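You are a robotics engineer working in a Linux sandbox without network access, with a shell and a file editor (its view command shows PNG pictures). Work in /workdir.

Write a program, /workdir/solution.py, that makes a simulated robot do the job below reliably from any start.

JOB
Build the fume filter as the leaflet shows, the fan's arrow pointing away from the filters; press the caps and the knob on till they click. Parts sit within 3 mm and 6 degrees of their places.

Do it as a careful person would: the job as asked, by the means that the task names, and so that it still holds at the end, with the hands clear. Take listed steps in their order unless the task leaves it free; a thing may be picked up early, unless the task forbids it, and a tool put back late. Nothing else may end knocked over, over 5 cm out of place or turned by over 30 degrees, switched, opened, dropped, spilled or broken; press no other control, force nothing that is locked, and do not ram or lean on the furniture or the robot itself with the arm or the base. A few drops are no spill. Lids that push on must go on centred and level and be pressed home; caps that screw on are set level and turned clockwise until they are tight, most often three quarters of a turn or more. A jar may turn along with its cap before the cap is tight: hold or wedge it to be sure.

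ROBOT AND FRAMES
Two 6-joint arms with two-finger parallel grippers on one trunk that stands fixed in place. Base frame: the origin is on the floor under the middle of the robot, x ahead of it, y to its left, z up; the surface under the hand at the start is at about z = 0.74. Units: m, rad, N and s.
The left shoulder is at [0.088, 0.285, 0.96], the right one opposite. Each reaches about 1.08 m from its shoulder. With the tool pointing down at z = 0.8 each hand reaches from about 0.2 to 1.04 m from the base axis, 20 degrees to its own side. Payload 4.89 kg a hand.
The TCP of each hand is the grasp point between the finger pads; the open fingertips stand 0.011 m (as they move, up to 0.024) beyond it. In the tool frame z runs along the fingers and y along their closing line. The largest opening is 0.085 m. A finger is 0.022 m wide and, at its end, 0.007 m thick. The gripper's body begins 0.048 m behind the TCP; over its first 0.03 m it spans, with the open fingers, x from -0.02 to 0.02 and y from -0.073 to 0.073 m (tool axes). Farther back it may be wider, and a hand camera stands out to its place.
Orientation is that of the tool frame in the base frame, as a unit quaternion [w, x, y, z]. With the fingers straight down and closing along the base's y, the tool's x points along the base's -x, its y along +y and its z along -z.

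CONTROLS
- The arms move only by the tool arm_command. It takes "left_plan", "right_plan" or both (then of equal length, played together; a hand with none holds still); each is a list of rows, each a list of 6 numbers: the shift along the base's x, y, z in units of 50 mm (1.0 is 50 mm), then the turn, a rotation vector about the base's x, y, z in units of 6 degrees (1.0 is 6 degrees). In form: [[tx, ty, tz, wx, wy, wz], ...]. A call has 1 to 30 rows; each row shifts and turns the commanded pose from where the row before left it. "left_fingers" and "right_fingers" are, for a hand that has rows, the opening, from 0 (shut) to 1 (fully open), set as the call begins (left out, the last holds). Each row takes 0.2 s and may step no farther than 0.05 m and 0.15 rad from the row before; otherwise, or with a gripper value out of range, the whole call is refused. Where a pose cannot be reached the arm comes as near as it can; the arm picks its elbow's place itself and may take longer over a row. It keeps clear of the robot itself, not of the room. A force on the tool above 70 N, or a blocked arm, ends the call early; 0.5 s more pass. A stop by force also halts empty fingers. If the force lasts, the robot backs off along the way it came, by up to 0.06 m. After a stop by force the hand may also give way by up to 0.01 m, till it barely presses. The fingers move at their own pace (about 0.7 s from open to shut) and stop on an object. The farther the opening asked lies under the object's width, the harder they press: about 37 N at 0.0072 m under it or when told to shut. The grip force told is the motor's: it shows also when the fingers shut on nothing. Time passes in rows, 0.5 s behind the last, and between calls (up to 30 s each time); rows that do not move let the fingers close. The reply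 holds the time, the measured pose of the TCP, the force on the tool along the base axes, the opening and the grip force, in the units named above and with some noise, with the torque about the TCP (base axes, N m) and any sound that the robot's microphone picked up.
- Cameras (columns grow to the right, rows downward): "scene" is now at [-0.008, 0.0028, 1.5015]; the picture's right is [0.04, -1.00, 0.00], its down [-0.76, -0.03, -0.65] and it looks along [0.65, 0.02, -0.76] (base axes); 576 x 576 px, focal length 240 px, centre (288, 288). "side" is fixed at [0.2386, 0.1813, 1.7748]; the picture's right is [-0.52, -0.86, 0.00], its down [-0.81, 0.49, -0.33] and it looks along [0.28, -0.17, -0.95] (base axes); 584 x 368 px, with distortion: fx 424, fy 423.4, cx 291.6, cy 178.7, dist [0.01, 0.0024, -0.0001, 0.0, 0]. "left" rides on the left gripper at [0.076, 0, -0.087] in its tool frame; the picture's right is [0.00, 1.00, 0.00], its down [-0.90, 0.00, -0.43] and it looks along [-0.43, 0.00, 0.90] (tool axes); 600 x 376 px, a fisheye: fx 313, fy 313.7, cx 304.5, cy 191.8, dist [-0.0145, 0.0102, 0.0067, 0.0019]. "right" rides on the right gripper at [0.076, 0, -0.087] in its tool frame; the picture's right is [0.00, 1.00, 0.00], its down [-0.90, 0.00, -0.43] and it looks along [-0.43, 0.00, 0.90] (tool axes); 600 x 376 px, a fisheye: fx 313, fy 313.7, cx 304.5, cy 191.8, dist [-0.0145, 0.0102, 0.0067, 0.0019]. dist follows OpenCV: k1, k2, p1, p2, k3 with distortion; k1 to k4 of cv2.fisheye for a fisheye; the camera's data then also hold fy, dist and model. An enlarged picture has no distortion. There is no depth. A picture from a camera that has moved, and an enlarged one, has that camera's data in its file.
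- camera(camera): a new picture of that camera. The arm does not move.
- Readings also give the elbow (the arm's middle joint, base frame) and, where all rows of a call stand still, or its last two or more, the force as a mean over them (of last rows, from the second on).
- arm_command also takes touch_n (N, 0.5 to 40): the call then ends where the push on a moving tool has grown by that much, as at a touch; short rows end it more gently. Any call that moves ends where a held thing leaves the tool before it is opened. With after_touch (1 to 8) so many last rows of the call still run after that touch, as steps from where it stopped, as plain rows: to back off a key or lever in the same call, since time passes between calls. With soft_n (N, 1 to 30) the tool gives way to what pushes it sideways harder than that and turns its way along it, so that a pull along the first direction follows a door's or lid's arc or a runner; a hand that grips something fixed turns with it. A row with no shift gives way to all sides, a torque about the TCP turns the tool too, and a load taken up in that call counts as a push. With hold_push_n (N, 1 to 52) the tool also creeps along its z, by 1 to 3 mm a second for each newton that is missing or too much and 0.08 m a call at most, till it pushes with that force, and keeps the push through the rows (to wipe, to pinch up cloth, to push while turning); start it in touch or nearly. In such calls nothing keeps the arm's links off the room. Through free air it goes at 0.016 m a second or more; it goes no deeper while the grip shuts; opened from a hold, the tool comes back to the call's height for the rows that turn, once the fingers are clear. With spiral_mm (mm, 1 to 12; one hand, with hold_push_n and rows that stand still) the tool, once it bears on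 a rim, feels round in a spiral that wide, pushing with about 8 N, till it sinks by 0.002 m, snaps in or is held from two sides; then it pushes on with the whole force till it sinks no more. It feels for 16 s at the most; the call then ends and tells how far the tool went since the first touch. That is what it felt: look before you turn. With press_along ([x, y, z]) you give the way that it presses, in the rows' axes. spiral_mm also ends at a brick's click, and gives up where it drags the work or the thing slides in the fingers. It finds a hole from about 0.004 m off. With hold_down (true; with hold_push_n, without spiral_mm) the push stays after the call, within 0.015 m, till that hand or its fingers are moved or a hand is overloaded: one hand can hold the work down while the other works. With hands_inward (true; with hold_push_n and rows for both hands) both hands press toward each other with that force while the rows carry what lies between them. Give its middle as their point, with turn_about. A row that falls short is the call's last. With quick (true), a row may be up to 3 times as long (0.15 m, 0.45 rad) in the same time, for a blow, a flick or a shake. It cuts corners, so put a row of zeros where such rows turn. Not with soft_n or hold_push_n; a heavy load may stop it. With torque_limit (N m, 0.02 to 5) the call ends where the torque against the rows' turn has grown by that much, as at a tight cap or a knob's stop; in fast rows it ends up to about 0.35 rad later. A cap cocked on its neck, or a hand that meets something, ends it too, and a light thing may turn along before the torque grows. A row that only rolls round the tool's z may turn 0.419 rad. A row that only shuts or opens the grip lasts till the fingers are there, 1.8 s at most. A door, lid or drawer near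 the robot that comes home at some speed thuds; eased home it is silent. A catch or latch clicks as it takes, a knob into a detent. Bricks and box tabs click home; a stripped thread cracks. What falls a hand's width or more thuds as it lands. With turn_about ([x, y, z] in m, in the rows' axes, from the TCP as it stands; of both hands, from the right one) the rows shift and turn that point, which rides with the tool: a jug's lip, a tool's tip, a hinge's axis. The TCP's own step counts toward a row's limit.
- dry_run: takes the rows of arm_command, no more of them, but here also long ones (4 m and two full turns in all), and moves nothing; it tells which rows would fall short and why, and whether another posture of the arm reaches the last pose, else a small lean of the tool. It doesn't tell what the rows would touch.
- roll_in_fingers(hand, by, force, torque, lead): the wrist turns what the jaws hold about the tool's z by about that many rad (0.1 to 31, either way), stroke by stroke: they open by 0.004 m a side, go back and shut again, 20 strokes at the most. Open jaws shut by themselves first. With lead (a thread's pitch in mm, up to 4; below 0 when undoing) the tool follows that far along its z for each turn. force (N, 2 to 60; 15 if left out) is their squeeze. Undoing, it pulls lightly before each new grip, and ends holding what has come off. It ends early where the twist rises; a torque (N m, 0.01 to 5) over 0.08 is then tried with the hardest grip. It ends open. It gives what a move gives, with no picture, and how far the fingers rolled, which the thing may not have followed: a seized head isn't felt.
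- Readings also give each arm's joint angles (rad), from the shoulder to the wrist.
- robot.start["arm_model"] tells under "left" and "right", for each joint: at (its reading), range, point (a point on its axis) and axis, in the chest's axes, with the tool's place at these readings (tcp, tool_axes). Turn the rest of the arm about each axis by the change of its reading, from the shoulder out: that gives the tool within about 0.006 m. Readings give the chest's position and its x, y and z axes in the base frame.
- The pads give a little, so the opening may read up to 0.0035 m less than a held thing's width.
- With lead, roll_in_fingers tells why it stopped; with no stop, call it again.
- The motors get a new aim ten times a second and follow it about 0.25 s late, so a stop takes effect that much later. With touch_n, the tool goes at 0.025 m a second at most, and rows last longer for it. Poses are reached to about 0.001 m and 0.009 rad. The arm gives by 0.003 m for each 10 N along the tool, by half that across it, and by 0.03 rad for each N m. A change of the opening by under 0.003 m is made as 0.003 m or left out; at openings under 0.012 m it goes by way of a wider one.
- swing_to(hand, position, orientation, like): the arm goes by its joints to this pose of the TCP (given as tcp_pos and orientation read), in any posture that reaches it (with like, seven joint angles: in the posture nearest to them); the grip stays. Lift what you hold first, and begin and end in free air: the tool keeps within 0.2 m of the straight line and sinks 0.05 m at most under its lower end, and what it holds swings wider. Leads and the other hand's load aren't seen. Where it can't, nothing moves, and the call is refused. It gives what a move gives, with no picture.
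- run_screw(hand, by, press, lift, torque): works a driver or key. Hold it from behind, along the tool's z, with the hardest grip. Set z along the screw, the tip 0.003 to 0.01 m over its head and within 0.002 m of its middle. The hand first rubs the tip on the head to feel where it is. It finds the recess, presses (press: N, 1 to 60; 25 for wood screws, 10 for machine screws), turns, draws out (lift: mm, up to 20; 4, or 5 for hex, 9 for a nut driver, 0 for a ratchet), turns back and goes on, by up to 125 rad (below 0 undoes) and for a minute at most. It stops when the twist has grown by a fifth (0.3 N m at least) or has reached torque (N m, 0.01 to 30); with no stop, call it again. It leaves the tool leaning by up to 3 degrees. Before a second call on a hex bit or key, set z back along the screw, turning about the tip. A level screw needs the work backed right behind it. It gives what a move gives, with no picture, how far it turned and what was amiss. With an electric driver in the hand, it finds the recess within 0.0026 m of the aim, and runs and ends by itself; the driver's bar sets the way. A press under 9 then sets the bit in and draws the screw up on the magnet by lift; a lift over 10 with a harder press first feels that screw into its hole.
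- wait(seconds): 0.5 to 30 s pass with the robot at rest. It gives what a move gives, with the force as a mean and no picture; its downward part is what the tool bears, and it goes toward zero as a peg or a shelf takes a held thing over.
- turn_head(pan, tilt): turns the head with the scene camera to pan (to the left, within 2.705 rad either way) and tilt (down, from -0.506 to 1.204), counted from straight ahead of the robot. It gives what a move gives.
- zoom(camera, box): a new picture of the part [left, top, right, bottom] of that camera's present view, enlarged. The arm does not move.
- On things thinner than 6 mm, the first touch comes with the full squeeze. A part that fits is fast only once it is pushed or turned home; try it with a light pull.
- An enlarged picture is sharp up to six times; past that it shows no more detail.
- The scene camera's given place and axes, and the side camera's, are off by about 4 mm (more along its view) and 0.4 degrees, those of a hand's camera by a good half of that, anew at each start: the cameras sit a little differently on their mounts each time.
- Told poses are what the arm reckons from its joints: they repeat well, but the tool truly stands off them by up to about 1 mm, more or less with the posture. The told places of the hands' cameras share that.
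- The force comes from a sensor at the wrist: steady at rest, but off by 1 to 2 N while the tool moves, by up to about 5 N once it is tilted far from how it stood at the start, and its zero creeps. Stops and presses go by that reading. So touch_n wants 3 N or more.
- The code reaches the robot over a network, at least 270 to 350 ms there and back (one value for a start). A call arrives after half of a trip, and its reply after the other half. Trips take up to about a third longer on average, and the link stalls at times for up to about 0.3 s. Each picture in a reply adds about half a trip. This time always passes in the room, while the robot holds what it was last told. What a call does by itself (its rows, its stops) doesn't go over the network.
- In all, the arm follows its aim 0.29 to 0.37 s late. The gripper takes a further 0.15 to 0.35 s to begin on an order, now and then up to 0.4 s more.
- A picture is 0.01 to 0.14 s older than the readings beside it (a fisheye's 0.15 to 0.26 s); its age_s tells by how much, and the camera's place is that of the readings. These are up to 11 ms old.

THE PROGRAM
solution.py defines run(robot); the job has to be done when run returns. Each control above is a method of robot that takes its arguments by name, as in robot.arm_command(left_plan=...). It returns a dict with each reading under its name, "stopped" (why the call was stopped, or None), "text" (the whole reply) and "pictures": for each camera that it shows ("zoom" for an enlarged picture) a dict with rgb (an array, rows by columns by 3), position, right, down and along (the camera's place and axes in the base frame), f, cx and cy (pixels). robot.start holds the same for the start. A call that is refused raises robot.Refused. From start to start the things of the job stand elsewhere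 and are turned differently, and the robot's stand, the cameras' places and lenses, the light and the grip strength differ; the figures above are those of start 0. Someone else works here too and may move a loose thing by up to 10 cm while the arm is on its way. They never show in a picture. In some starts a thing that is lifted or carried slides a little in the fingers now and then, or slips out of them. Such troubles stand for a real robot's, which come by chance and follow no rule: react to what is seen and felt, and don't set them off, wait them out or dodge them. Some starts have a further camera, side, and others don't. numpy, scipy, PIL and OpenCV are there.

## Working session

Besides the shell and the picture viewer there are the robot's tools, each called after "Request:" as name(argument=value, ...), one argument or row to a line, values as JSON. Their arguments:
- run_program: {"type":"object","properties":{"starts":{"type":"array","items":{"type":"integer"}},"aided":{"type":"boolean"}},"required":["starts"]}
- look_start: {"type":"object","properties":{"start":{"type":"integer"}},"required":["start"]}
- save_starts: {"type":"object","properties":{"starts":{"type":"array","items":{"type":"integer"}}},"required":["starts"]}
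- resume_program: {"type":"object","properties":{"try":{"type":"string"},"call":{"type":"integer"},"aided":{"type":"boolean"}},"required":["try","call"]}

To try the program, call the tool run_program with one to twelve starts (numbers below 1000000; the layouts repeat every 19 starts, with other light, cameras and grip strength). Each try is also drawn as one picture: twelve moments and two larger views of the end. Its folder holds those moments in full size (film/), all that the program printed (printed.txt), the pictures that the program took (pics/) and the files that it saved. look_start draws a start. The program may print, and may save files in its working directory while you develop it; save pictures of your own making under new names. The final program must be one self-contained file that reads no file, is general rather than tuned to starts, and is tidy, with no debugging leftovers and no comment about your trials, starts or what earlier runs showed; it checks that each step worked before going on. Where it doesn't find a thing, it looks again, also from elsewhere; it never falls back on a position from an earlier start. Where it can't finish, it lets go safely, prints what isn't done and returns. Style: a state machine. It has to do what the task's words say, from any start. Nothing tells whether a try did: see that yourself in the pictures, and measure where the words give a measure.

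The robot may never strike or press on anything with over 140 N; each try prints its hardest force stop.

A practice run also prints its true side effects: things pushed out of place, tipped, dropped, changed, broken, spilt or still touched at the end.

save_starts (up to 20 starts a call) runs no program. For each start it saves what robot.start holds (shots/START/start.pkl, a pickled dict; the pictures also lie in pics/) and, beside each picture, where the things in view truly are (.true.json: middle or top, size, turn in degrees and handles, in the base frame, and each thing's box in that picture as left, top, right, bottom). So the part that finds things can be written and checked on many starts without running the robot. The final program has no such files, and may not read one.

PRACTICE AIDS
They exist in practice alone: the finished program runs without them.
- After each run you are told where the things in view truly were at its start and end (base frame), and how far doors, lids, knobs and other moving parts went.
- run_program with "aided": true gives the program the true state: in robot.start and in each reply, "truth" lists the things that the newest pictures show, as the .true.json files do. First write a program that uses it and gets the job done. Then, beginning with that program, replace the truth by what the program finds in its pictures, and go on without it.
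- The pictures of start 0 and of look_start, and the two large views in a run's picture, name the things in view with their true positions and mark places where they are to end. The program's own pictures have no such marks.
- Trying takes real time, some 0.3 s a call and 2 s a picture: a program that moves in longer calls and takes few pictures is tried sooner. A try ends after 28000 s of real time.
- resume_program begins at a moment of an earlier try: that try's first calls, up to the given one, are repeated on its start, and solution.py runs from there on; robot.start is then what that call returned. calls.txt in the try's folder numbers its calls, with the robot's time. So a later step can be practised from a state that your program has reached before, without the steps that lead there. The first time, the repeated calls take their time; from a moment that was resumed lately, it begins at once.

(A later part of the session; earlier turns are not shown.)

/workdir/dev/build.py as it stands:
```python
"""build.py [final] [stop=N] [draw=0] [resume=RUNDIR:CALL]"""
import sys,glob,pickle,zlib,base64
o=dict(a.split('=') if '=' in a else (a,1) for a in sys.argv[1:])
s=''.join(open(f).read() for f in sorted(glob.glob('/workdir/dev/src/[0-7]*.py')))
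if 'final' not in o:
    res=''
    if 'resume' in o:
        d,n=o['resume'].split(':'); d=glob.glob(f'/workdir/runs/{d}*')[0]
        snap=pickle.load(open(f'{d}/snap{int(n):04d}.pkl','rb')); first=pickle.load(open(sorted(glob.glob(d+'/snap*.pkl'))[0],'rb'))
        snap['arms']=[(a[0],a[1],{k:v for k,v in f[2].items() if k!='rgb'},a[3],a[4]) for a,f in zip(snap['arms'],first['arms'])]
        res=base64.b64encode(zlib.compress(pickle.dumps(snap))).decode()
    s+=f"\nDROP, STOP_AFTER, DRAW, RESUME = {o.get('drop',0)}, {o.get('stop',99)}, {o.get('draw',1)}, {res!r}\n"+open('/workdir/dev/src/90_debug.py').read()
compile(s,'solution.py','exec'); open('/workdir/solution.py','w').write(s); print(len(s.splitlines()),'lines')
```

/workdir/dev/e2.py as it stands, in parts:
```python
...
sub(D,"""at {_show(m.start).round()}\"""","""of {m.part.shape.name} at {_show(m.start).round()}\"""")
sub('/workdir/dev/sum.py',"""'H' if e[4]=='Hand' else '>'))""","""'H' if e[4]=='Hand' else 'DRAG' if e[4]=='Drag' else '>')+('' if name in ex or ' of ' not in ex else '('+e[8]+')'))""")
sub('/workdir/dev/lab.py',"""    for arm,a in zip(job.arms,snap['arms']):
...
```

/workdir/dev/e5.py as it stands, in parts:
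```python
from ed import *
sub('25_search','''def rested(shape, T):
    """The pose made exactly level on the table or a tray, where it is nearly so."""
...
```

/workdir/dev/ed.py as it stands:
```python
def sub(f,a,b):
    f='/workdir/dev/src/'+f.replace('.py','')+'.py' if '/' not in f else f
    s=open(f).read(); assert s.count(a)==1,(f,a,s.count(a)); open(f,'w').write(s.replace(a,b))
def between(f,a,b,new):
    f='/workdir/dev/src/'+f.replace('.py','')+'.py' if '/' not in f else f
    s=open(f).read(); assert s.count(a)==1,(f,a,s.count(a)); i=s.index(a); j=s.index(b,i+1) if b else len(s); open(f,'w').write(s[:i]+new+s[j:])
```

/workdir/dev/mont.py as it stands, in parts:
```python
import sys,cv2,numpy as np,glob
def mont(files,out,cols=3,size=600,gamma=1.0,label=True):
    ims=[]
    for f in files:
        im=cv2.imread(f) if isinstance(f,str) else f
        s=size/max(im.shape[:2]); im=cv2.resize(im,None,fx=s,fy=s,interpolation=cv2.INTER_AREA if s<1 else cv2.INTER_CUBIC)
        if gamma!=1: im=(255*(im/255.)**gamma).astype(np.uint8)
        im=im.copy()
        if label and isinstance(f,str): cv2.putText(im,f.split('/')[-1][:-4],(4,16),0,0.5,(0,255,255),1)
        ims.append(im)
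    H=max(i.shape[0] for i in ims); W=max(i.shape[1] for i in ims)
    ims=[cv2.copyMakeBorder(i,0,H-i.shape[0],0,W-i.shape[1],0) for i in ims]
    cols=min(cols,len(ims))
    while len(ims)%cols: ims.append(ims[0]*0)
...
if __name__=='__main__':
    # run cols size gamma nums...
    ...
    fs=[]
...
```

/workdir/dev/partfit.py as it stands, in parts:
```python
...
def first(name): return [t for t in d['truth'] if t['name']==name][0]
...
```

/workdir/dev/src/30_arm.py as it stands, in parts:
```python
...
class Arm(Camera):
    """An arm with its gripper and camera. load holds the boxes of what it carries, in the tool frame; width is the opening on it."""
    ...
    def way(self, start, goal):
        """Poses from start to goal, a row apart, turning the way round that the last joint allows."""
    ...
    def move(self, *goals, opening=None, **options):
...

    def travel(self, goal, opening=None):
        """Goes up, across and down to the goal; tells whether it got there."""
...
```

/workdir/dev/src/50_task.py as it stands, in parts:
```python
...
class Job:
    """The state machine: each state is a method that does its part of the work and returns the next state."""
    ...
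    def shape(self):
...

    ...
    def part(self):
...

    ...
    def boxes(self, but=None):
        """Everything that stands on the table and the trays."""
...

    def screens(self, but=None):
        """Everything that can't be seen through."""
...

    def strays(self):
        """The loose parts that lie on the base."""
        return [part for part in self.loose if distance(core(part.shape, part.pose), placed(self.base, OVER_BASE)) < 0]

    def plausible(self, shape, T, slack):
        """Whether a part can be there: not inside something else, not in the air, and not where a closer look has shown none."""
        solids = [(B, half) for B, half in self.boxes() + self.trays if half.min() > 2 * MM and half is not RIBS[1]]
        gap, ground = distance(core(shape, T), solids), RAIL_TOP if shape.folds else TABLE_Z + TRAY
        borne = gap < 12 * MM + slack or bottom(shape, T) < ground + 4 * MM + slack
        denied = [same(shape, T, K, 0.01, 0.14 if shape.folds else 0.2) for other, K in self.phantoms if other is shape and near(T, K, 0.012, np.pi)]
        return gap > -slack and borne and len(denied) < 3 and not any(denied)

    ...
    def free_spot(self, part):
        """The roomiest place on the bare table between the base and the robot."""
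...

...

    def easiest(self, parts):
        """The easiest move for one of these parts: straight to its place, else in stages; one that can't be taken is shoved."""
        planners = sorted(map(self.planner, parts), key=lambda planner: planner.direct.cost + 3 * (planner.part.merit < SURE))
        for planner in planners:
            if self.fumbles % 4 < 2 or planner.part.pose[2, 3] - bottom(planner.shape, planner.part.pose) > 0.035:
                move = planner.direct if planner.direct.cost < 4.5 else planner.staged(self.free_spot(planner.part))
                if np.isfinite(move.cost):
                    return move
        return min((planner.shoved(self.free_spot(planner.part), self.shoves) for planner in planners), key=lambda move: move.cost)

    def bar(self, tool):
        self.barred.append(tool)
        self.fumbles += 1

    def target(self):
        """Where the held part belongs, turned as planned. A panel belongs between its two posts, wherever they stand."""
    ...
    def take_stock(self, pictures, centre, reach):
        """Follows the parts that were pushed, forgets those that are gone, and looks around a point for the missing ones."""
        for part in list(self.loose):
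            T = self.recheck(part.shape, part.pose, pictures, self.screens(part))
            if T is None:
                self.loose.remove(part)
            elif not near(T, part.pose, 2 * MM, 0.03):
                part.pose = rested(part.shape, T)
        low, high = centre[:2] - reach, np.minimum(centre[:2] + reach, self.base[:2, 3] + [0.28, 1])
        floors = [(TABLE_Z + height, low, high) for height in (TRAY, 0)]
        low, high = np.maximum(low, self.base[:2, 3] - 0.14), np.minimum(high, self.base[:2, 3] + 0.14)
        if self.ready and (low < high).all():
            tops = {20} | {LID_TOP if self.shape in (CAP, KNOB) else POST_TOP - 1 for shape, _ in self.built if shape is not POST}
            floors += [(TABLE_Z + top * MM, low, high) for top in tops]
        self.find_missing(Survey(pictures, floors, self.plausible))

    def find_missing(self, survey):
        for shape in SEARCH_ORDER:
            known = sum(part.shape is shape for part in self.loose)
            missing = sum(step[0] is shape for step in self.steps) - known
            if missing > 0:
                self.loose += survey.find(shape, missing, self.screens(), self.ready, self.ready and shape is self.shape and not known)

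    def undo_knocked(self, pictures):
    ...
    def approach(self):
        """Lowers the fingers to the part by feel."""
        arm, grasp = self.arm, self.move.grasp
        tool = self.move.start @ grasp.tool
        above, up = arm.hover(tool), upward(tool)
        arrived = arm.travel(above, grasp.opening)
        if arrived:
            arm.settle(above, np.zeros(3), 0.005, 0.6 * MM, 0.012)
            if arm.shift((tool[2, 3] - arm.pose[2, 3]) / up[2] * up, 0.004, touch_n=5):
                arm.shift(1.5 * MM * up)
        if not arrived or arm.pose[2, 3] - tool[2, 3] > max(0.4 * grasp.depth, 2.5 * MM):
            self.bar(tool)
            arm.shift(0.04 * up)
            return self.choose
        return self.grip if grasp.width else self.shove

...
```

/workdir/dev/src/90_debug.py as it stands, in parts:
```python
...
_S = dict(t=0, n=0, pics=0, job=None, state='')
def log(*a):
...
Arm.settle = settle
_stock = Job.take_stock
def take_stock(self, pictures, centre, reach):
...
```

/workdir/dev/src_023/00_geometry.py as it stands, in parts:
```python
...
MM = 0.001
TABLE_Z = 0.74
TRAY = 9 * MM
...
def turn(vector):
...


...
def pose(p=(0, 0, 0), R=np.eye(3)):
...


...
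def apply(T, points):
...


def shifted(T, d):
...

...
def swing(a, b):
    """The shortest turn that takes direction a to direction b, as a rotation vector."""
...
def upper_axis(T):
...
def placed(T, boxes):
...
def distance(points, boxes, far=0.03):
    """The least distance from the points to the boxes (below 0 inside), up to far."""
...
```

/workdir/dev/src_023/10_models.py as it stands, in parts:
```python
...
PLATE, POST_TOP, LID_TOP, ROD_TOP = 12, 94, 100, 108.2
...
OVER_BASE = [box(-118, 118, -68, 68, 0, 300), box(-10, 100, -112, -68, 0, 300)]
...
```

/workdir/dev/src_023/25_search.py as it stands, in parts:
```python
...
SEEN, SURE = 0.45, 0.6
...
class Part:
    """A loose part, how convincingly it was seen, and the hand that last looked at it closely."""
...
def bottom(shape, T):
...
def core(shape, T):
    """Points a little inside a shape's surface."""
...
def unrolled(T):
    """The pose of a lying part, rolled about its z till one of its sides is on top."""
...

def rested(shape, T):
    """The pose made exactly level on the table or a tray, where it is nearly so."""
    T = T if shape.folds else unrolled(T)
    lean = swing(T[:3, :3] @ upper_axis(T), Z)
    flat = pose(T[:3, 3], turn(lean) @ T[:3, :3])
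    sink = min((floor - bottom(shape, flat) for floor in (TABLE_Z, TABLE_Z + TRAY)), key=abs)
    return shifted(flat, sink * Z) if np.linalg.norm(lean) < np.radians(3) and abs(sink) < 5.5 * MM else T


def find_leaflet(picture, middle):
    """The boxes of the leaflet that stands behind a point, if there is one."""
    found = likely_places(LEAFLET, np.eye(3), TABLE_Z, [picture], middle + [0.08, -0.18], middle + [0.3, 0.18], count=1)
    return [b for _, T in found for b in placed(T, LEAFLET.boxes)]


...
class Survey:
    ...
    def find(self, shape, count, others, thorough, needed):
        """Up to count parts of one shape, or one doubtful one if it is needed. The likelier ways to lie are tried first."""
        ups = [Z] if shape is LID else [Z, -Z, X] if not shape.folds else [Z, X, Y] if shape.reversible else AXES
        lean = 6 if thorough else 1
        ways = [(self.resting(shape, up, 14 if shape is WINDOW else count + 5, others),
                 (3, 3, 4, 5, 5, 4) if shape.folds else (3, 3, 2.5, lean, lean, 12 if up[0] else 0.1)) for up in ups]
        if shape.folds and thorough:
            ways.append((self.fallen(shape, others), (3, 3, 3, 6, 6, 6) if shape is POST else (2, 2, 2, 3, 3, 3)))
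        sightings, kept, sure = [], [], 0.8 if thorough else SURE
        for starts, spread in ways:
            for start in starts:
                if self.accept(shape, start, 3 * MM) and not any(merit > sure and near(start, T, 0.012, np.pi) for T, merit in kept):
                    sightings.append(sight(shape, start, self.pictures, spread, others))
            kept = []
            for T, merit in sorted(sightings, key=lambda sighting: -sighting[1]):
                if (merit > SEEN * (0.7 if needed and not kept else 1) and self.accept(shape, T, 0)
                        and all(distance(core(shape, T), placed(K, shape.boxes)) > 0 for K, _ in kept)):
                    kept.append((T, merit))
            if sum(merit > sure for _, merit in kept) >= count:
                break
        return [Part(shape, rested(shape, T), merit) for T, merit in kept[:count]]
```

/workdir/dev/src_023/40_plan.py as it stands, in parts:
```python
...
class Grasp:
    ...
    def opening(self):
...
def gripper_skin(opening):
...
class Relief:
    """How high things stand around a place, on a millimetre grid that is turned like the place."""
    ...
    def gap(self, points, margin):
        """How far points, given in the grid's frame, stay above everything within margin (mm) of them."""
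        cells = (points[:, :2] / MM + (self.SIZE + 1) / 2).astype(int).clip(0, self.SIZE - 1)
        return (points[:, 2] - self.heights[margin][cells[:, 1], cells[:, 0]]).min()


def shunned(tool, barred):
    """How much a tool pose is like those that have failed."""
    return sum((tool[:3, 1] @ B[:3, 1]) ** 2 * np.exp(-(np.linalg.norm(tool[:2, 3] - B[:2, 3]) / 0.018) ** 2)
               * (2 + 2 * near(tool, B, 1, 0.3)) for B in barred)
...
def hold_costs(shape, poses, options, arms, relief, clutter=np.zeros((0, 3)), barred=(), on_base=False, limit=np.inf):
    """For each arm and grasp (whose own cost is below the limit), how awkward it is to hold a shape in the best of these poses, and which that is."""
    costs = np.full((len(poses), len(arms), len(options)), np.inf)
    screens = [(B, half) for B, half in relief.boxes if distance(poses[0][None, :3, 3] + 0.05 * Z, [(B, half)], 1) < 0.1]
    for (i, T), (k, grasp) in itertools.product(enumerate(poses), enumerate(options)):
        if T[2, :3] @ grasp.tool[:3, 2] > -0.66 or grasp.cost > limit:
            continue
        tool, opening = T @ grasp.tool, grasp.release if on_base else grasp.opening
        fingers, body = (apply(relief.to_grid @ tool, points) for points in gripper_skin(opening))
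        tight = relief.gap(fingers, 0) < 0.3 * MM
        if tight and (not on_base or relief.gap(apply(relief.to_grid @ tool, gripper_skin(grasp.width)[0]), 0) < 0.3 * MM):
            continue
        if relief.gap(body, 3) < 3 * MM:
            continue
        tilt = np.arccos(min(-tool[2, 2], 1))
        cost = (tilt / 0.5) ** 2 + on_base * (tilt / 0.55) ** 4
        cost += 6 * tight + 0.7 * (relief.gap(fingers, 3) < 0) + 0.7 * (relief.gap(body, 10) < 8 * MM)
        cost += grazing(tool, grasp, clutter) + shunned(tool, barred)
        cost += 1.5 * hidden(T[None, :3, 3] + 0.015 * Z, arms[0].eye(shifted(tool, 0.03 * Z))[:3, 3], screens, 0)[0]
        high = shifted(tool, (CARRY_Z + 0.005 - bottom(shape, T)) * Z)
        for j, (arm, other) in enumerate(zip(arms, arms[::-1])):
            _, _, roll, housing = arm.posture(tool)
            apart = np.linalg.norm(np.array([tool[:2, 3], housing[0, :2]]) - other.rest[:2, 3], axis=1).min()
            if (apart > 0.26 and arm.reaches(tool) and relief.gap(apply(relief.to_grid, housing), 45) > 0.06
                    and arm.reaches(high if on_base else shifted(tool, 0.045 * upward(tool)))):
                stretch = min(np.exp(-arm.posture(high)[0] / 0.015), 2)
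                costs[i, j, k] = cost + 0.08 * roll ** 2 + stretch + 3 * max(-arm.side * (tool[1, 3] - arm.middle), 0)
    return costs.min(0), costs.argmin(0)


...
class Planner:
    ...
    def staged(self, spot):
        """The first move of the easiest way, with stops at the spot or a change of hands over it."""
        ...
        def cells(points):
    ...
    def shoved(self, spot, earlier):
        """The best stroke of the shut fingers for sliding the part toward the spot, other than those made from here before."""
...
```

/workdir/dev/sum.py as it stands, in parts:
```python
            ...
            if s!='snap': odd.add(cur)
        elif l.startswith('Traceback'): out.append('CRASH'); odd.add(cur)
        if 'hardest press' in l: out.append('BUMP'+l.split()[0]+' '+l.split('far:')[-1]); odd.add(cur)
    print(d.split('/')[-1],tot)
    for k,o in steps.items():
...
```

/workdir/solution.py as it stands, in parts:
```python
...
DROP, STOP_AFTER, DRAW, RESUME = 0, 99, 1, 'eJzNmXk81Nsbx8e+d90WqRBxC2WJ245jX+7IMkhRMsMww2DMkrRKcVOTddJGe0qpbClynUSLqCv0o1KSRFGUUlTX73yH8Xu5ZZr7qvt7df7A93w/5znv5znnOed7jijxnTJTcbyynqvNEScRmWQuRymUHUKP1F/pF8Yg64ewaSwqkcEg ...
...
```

View /workdir/pics/m.png

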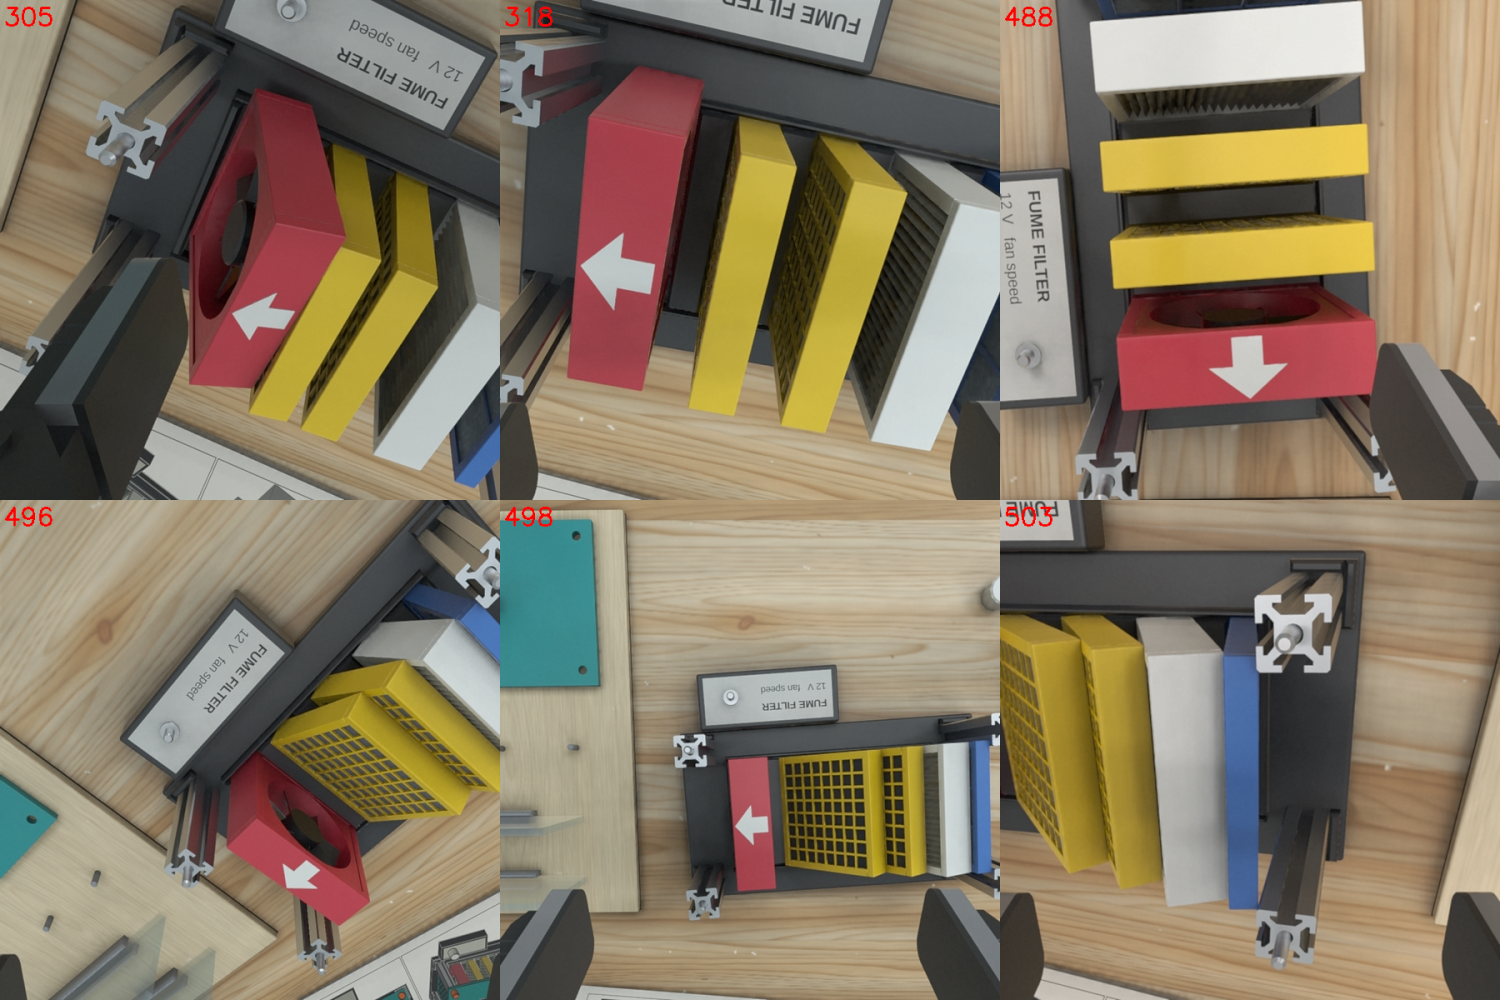

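```bash
cd /workdir/dev && cat > /tmp/e.py <<'EOF'
from ed import *
between('25_search', 'def rested(shape, T):', 'def find_leaflet', '''def rested(shape, T, floors=(0, TRAY)):
    """The pose made exactly level on one of the floors (heights over the table), where it is nearly so."""
    T = T if shape.folds else unrolled(T)
    lean = swing(T[:3, :3] @ upper_axis(T), Z)
    flat = pose(T[:3, 3], turn(lean) @ T[:3, :3])
    sink = min((TABLE_Z + floor - bottom(shape, flat) for floor in floors), key=abs)
    return shifted(flat, sink * Z) if np.linalg.norm(lean) < np.radians(3) and abs(sink) < 5.5 * MM else T


''')
sub('25_search', "        return [Part(shape, rested(shape, T), merit) for T, merit in kept[:count]]", "        return kept[:count]")
sub('25_search', '''"""Up to count parts of one shape, or one doubtful one if it is needed. The likelier ways to lie are tried first."""''',
 '''"""Pose and merit of up to count parts of a shape, or of a doubtful one if it is needed. Likelier ways to lie come first."""''')
between('50_task', '    def strays(self):', '    def plausible(', '''    def on_base(self, shape, T):
        return distance(core(shape, T), placed(self.base, OVER_BASE)) < 0

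    def strays(self):
        return [part for part in self.loose if self.on_base(part.shape, part.pose)]

    def at_rest(self, shape, T):
        return rested(shape, T, (PLATE * MM,) if self.on_base(shape, T) else (0, TRAY))

''')
sub('50_task', "                part.pose = rested(part.shape, T)\n        low", "                part.pose = self.at_rest(part.shape, T)\n        low")
sub('50_task', "        part.pose = rested(part.shape, T)\n        self.clutter", "        part.pose = self.at_rest(part.shape, T)\n        self.clutter")
sub('50_task', "                self.loose += survey.find(shape, missing, self.screens(), self.ready, self.ready and shape is self.shape and not known)\n",
'''                found = survey.find(shape, missing, self.screens(), self.ready, self.ready and shape is self.shape and not known)
                self.loose += [Part(shape, self.at_rest(shape, T), merit) for T, merit in found]
''')
between('50_task', '    def easiest(self, parts):', '    def bar(', '''    def easiest(self, parts):
        """The easiest move for one of these parts. They are shoved if they can't be taken or the fingers keep missing them."""
        planners = sorted(map(self.planner, parts), key=lambda planner: planner.direct.cost + 3 * (planner.part.merit < SURE))
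        may_topple = any(part.pose[2, 3] - bottom(part.shape, part.pose) > 0.035 for part in parts)
        ways = (self.taking, self.shoving) if self.fumbles < 2 + 2 * may_topple else (self.shoving, self.taking)
        return next((move for way in ways for move in way(planners) if np.isfinite(move.cost)), planners[0].direct)

    def taking(self, planners):
        for planner in planners:
            yield planner.direct if planner.direct.cost < 4.5 else planner.staged(self.free_spot(planner.part))

    def shoving(self, planners):
        yield min((planner.shoved(self.free_spot(planner.part), self.shoves) for planner in planners), key=lambda move: move.cost)

''')
sub('40_plan', '''        return (points[:, 2] - self.heights[margin][cells[:, 1], cells[:, 0]]).min()
''', '''        return (points[:, 2] - self.heights[margin][cells[:, 1], cells[:, 0]]).min()

    def blocks(self, tool, opening):
        """Whether the fingers have no room at this opening."""
        return self.gap(apply(self.to_grid @ tool, gripper_skin(opening)[0]), 0) < 0.3 * MM
''')
between('40_plan', '''        fingers, body = (apply(relief''', '''        if relief.gap(body, 3)''', '''        tight = relief.blocks(tool, opening)
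        if tight and relief.blocks(tool, grasp.width + 2 * MM * (not on_base)):
            continue
        fingers, body = (apply(relief.to_grid @ tool, points) for points in gripper_skin(opening))
''')
sub('50_task', '''        arrived = arm.travel(above, grasp.opening)
''', '''        tight = grasp.width and Relief(self.part.pose, self.boxes(self.part)).blocks(tool, grasp.opening)
        arrived = arm.travel(above, grasp.release if tight else grasp.opening)
''')
EOF
./py /tmp/e.py; grep -n "\.find(\|rested(" *.py src/*.py | grep -v "^src" | head; sed -n '/^def job_at/,$p' lab.py
```

```text
e2.py:60:                part.pose = rested(part.shape, T)
e2.py:75:                self.loose += survey.find(shape, missing, self.screens(), self.ready, 0.7 * SEEN if needed else SEEN)
e2.py:139:        part.pose = rested(part.shape, T)
e3.py:9:                self.loose += survey.find(shape, missing, self.screens(), self.ready, self.ready and shape is self.shape and not known)
e5.py:2:sub('25_search','''def rested(shape, T):
e5.py:11:def rested(shape, T):
replay.py:21:    t=time.time(); found=Survey(P,c[:2]-.19,c[:2]+.19,TABLE_Z+np.array([TRAY,0,.02]),acc).find(shape,1,job.screens(),True)
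solution_020.py:834:def rested(shape, T):
solution_020.py:919:        return [Part(shape, rested(shape, T), merit) for T, merit in kept[:count]]
solution_020.py:1587:                part.pose = rested(part.shape, T)
def job_at(run,n):
    """a Job as it was at the last snapshot at or before call n"""
    d=glob.glob(f'/workdir/runs/{run}*')[0]; f=[f for f in sorted(glob.glob(d+'/snap*.pkl')) if int(f[-8:-4])<=n][-1]
    snap=pickle.load(open(f,'rb')); job=Job(FakeRobot())
    job.base,job.leaflet=snap['base'],snap['leaflet']; job.loose=[Part(SH[s],T,m) for s,T,m,c in snap['loose']]; job.ready=True; job.clutter=snap.get('clutter',job.clutter); job.barred=snap.get('barred',[])
    job.built,job.steps=([(SH[s],T) for s,T in snap[k]] for k in('built','steps'))
    job.trays=snap['trays'] if 'trays' in snap else old_trays(run,job); job.exact=int(snap['n'])==n and 'trays' in snap
    for arm,a in zip(job.arms,snap['arms']):
        arm.correction,arm.middle,arm.mount,arm.keep_out,arm.shoulder=a[0],a[1],a[3],job.leaflet,a[4]; arm.pose=arm.aloft(arm.rest)
    return job
def old_trays(run,job):
    f=glob.glob(f'/workdir/runs/{run}*')[0]+'/trays.pkl'
    if not os.path.exists(f):
        pics,snap=run_pics(run,range(1,45)); P=[pics[k] for k in sorted(pics)]; j=Job(FakeRobot()); j.base,j.leaflet=snap['base'],snap['leaflet']
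        pickle.dump([b for area in j.areas()[:2] for b in find_tray(P[5:8]+P[13:16],area,j.screens())],open(f,'wb'))
    return pickle.load(open(f,'rb'))
```

```bash
cd /workdir && ls runs/023_start209/snap0[23]* | tr '\n' ' '; python3 dev/build.py resume=023_start209:303 stop=9
```

```text
runs/023_start209/snap0221.pkl runs/023_start209/snap0253.pkl runs/023_start209/snap0278.pkl runs/023_start209/snap0295.pkl runs/023_start209/snap0303.pkl runs/023_start209/snap0310.pkl runs/023_start209/snap0316.pkl runs/023_start209/snap0323.pkl runs/023_start209/snap0329.pkl runs/023_start209/snap0336.pkl runs/023_start209/snap0342.pkl runs/023_start209/snap0349.pkl runs/023_start209/snap0355.pkl runs/023_start209/snap0362.pkl runs/023_start209/snap0368.pkl runs/023_start209/snap0371.pkl runs/023_start209/snap0380.pkl runs/023_start209/snap0386.pkl runs/023_start209/snap0393.pkl runs/023_start209/snap0399.pkl 2206 lines
```

Request:
resume_program(
  try="023_start209",
  call=303,
)

```text
start 209: the program ran to its end; ended at 855 s after 39 calls; force stops 0; side effects: none; picture: runs/031_start209/film.png
truly, at the start (base frame, m): filter base middle [0.6, 0.023, 0.794], turned -87.0 degrees; slotted post middle [0.577, -0.182, 0.79], turned -98.0 degrees; slotted post middle [0.578, -0.242, 0.79], turned -91.0 degrees; slotted post middle [0.578, -0.302, 0.79], turned -84.0 degrees; slotted post middle [0.579, -0.362, 0.79], turned -77.0 degrees; side window middle [0.636, -0.271, 0.789], turned 1.0 degrees; end grille middle [0.51, 0.232, 0.789], turned -90.0 degrees; side window middle [0.686, -0.27, 0.789], turned 1.0 degrees; end grille middle [0.646, 0.426, 0.789], turned -90.0 degrees; dust screen middle [0.51, 0.292, 0.789], turned -90.0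 degrees; pleated filter middle [0.764, 0.355, 0.751], turned 23.0 degrees; carbon cassette middle [0.511, 0.432, 0.789], turned -90.0 degrees; carbon cassette middle [0.645, 0.261, 0.789], turned -90.0 degrees; filter fan middle [0.511, 0.362, 0.789], turned 90.0 degrees; filter lid middle [0.468, -0.273, 0.763], turned -89.0 degrees; rod cap middle [0.579, 0.328, 0.756], turned 14.0 degrees
truly, at the end (base frame, m): filter base middle [0.601, 0.023, 0.794], turned -87.0 degrees; slotted post middle [0.578, -0.078, 0.793], turned -87.0 degrees; slotted post middle [0.678, -0.073, 0.793], turned -87.0 degrees; slotted post middle [0.667, 0.127, 0.793], turned -87.0 degrees; slotted post middle [0.567, 0.122, 0.793], turned -87.0 degrees; side window middle [0.636, -0.271, 0.789], turned 1.0 degrees; end grille middle [0.51, 0.231, 0.789], turned -90.0 degrees; side window middle [0.686, -0.27, 0.789], turned 1.0 degrees; end grille middle [0.646, 0.425, 0.789], turned -90.0 degrees; dust screen middle [0.618, 0.095, 0.792], turned -87.0 degrees; pleated filter middle [0.62, 0.063, 0.792], turned -87.0 degrees; carbon cassette middle [0.623, -0.004, 0.792], turned -87.0 degrees; carbon cassette middle [0.622, 0.029, 0.792], turned -87.0 degrees; filter fan middle [0.626, -0.04, 0.792], turned -87.0 degrees; filter lid middle [0.468, -0.273, 0.763], turned -89.0 degrees; rod cap middle [0.579, 0.327, 0.756], turned 14.0 degrees
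Not done: end grille, end grille, side window, side window, lid, cap, cap, cap, cap, knob
end t=854 calls=342 pics=10 cpu=17
```

```bash
cd /workdir && d=$(ls -d runs/* | tail -1); echo $d; grep -E "^(search|approach|doubt|recover|put_back|shove|find_base|release|check|press|Trace|   stock|    INJ)" $d/log.txt | cut -c1-250 | tail -32
```

```text
runs/031_start209
find_base [0 post] #303 0s cpu 1 
approach [7 carbon cassette] #305 766s cpu 14 right cost 5.3 final Drag tilt 0 of fan way [0.013, -0.048] at [615. -26. 797. -19. -11. -87.]
shove [7 carbon cassette] #308 779s cpu 14 
search [7 carbon cassette] #310 786s cpu 14 
   stock [628. -75. 797.] new: fan 0.88 [619, -39, 795, -4, 4, -87] gone: [] moved: [('carbon cassette', [0, -5, 0, 7, 0, 0])]
approach [8 fan] #318 803s cpu 16 right cost 4.1 final True tilt 5 of fan way [0.006, 0.0] at [619. -39. 795.  -4.   4. -87.]
release [8 fan] #335 842s cpu 16 height 0.2
check [8 fan] #338 848s cpu 16 
```

```bash
cd /workdir && cp -r dev/src dev/src_032 && cat > /tmp/e.py <<'EOF'
from ed import *
sub('90_debug', "_stock = Job.take_stock", '''_push = Arm.push_home
def push_home(self, most):
    rng = _S.setdefault('rng', np.random.default_rng(int(abs(self.correction[0, 3]) * 1e9)))
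    job = _S['job']
    if NOPUSH and not job.shape.folds and job.visits[job.insert] < 2:
        if _S['state'] == 'insert': _S['skip'] = rng.random()
        if _S.get('skip', 1) < (NOPUSH if _S['state'] == 'insert' else NOPUSH / 3): return log('    SKIPPED PUSH')
    _push(self, most)
Arm.push_home = push_home
_stock = Job.take_stock''')
sub('/workdir/dev/build.py', '''DROP, STOP_AFTER, DRAW, RESUME = {o.get('drop',0)},''', '''NOPUSH, DROP, STOP_AFTER, DRAW, RESUME = {o.get('nopush',0)}, {o.get('drop',0)},''')
sub('/workdir/dev/sum.py', '''        elif l.startswith('Traceback')''', '''        elif 'SKIPPED' in l: out.append('skip')
        elif 'INJECT' in l: out.append('INJ')
        elif l.startswith('Traceback')''')
sub('/workdir/dev/sum.py', '''    print(d.split('/')[-1],tot)''', '''    print(d.split('/')[-1],tot,'snaps',sum('heard: snap' in l for l in lines))''')
EOF
cd dev && ./py /tmp/e.py && cd .. && python3 dev/build.py drop=0.15 nopush=0.45
```

```text
2215 lines
```

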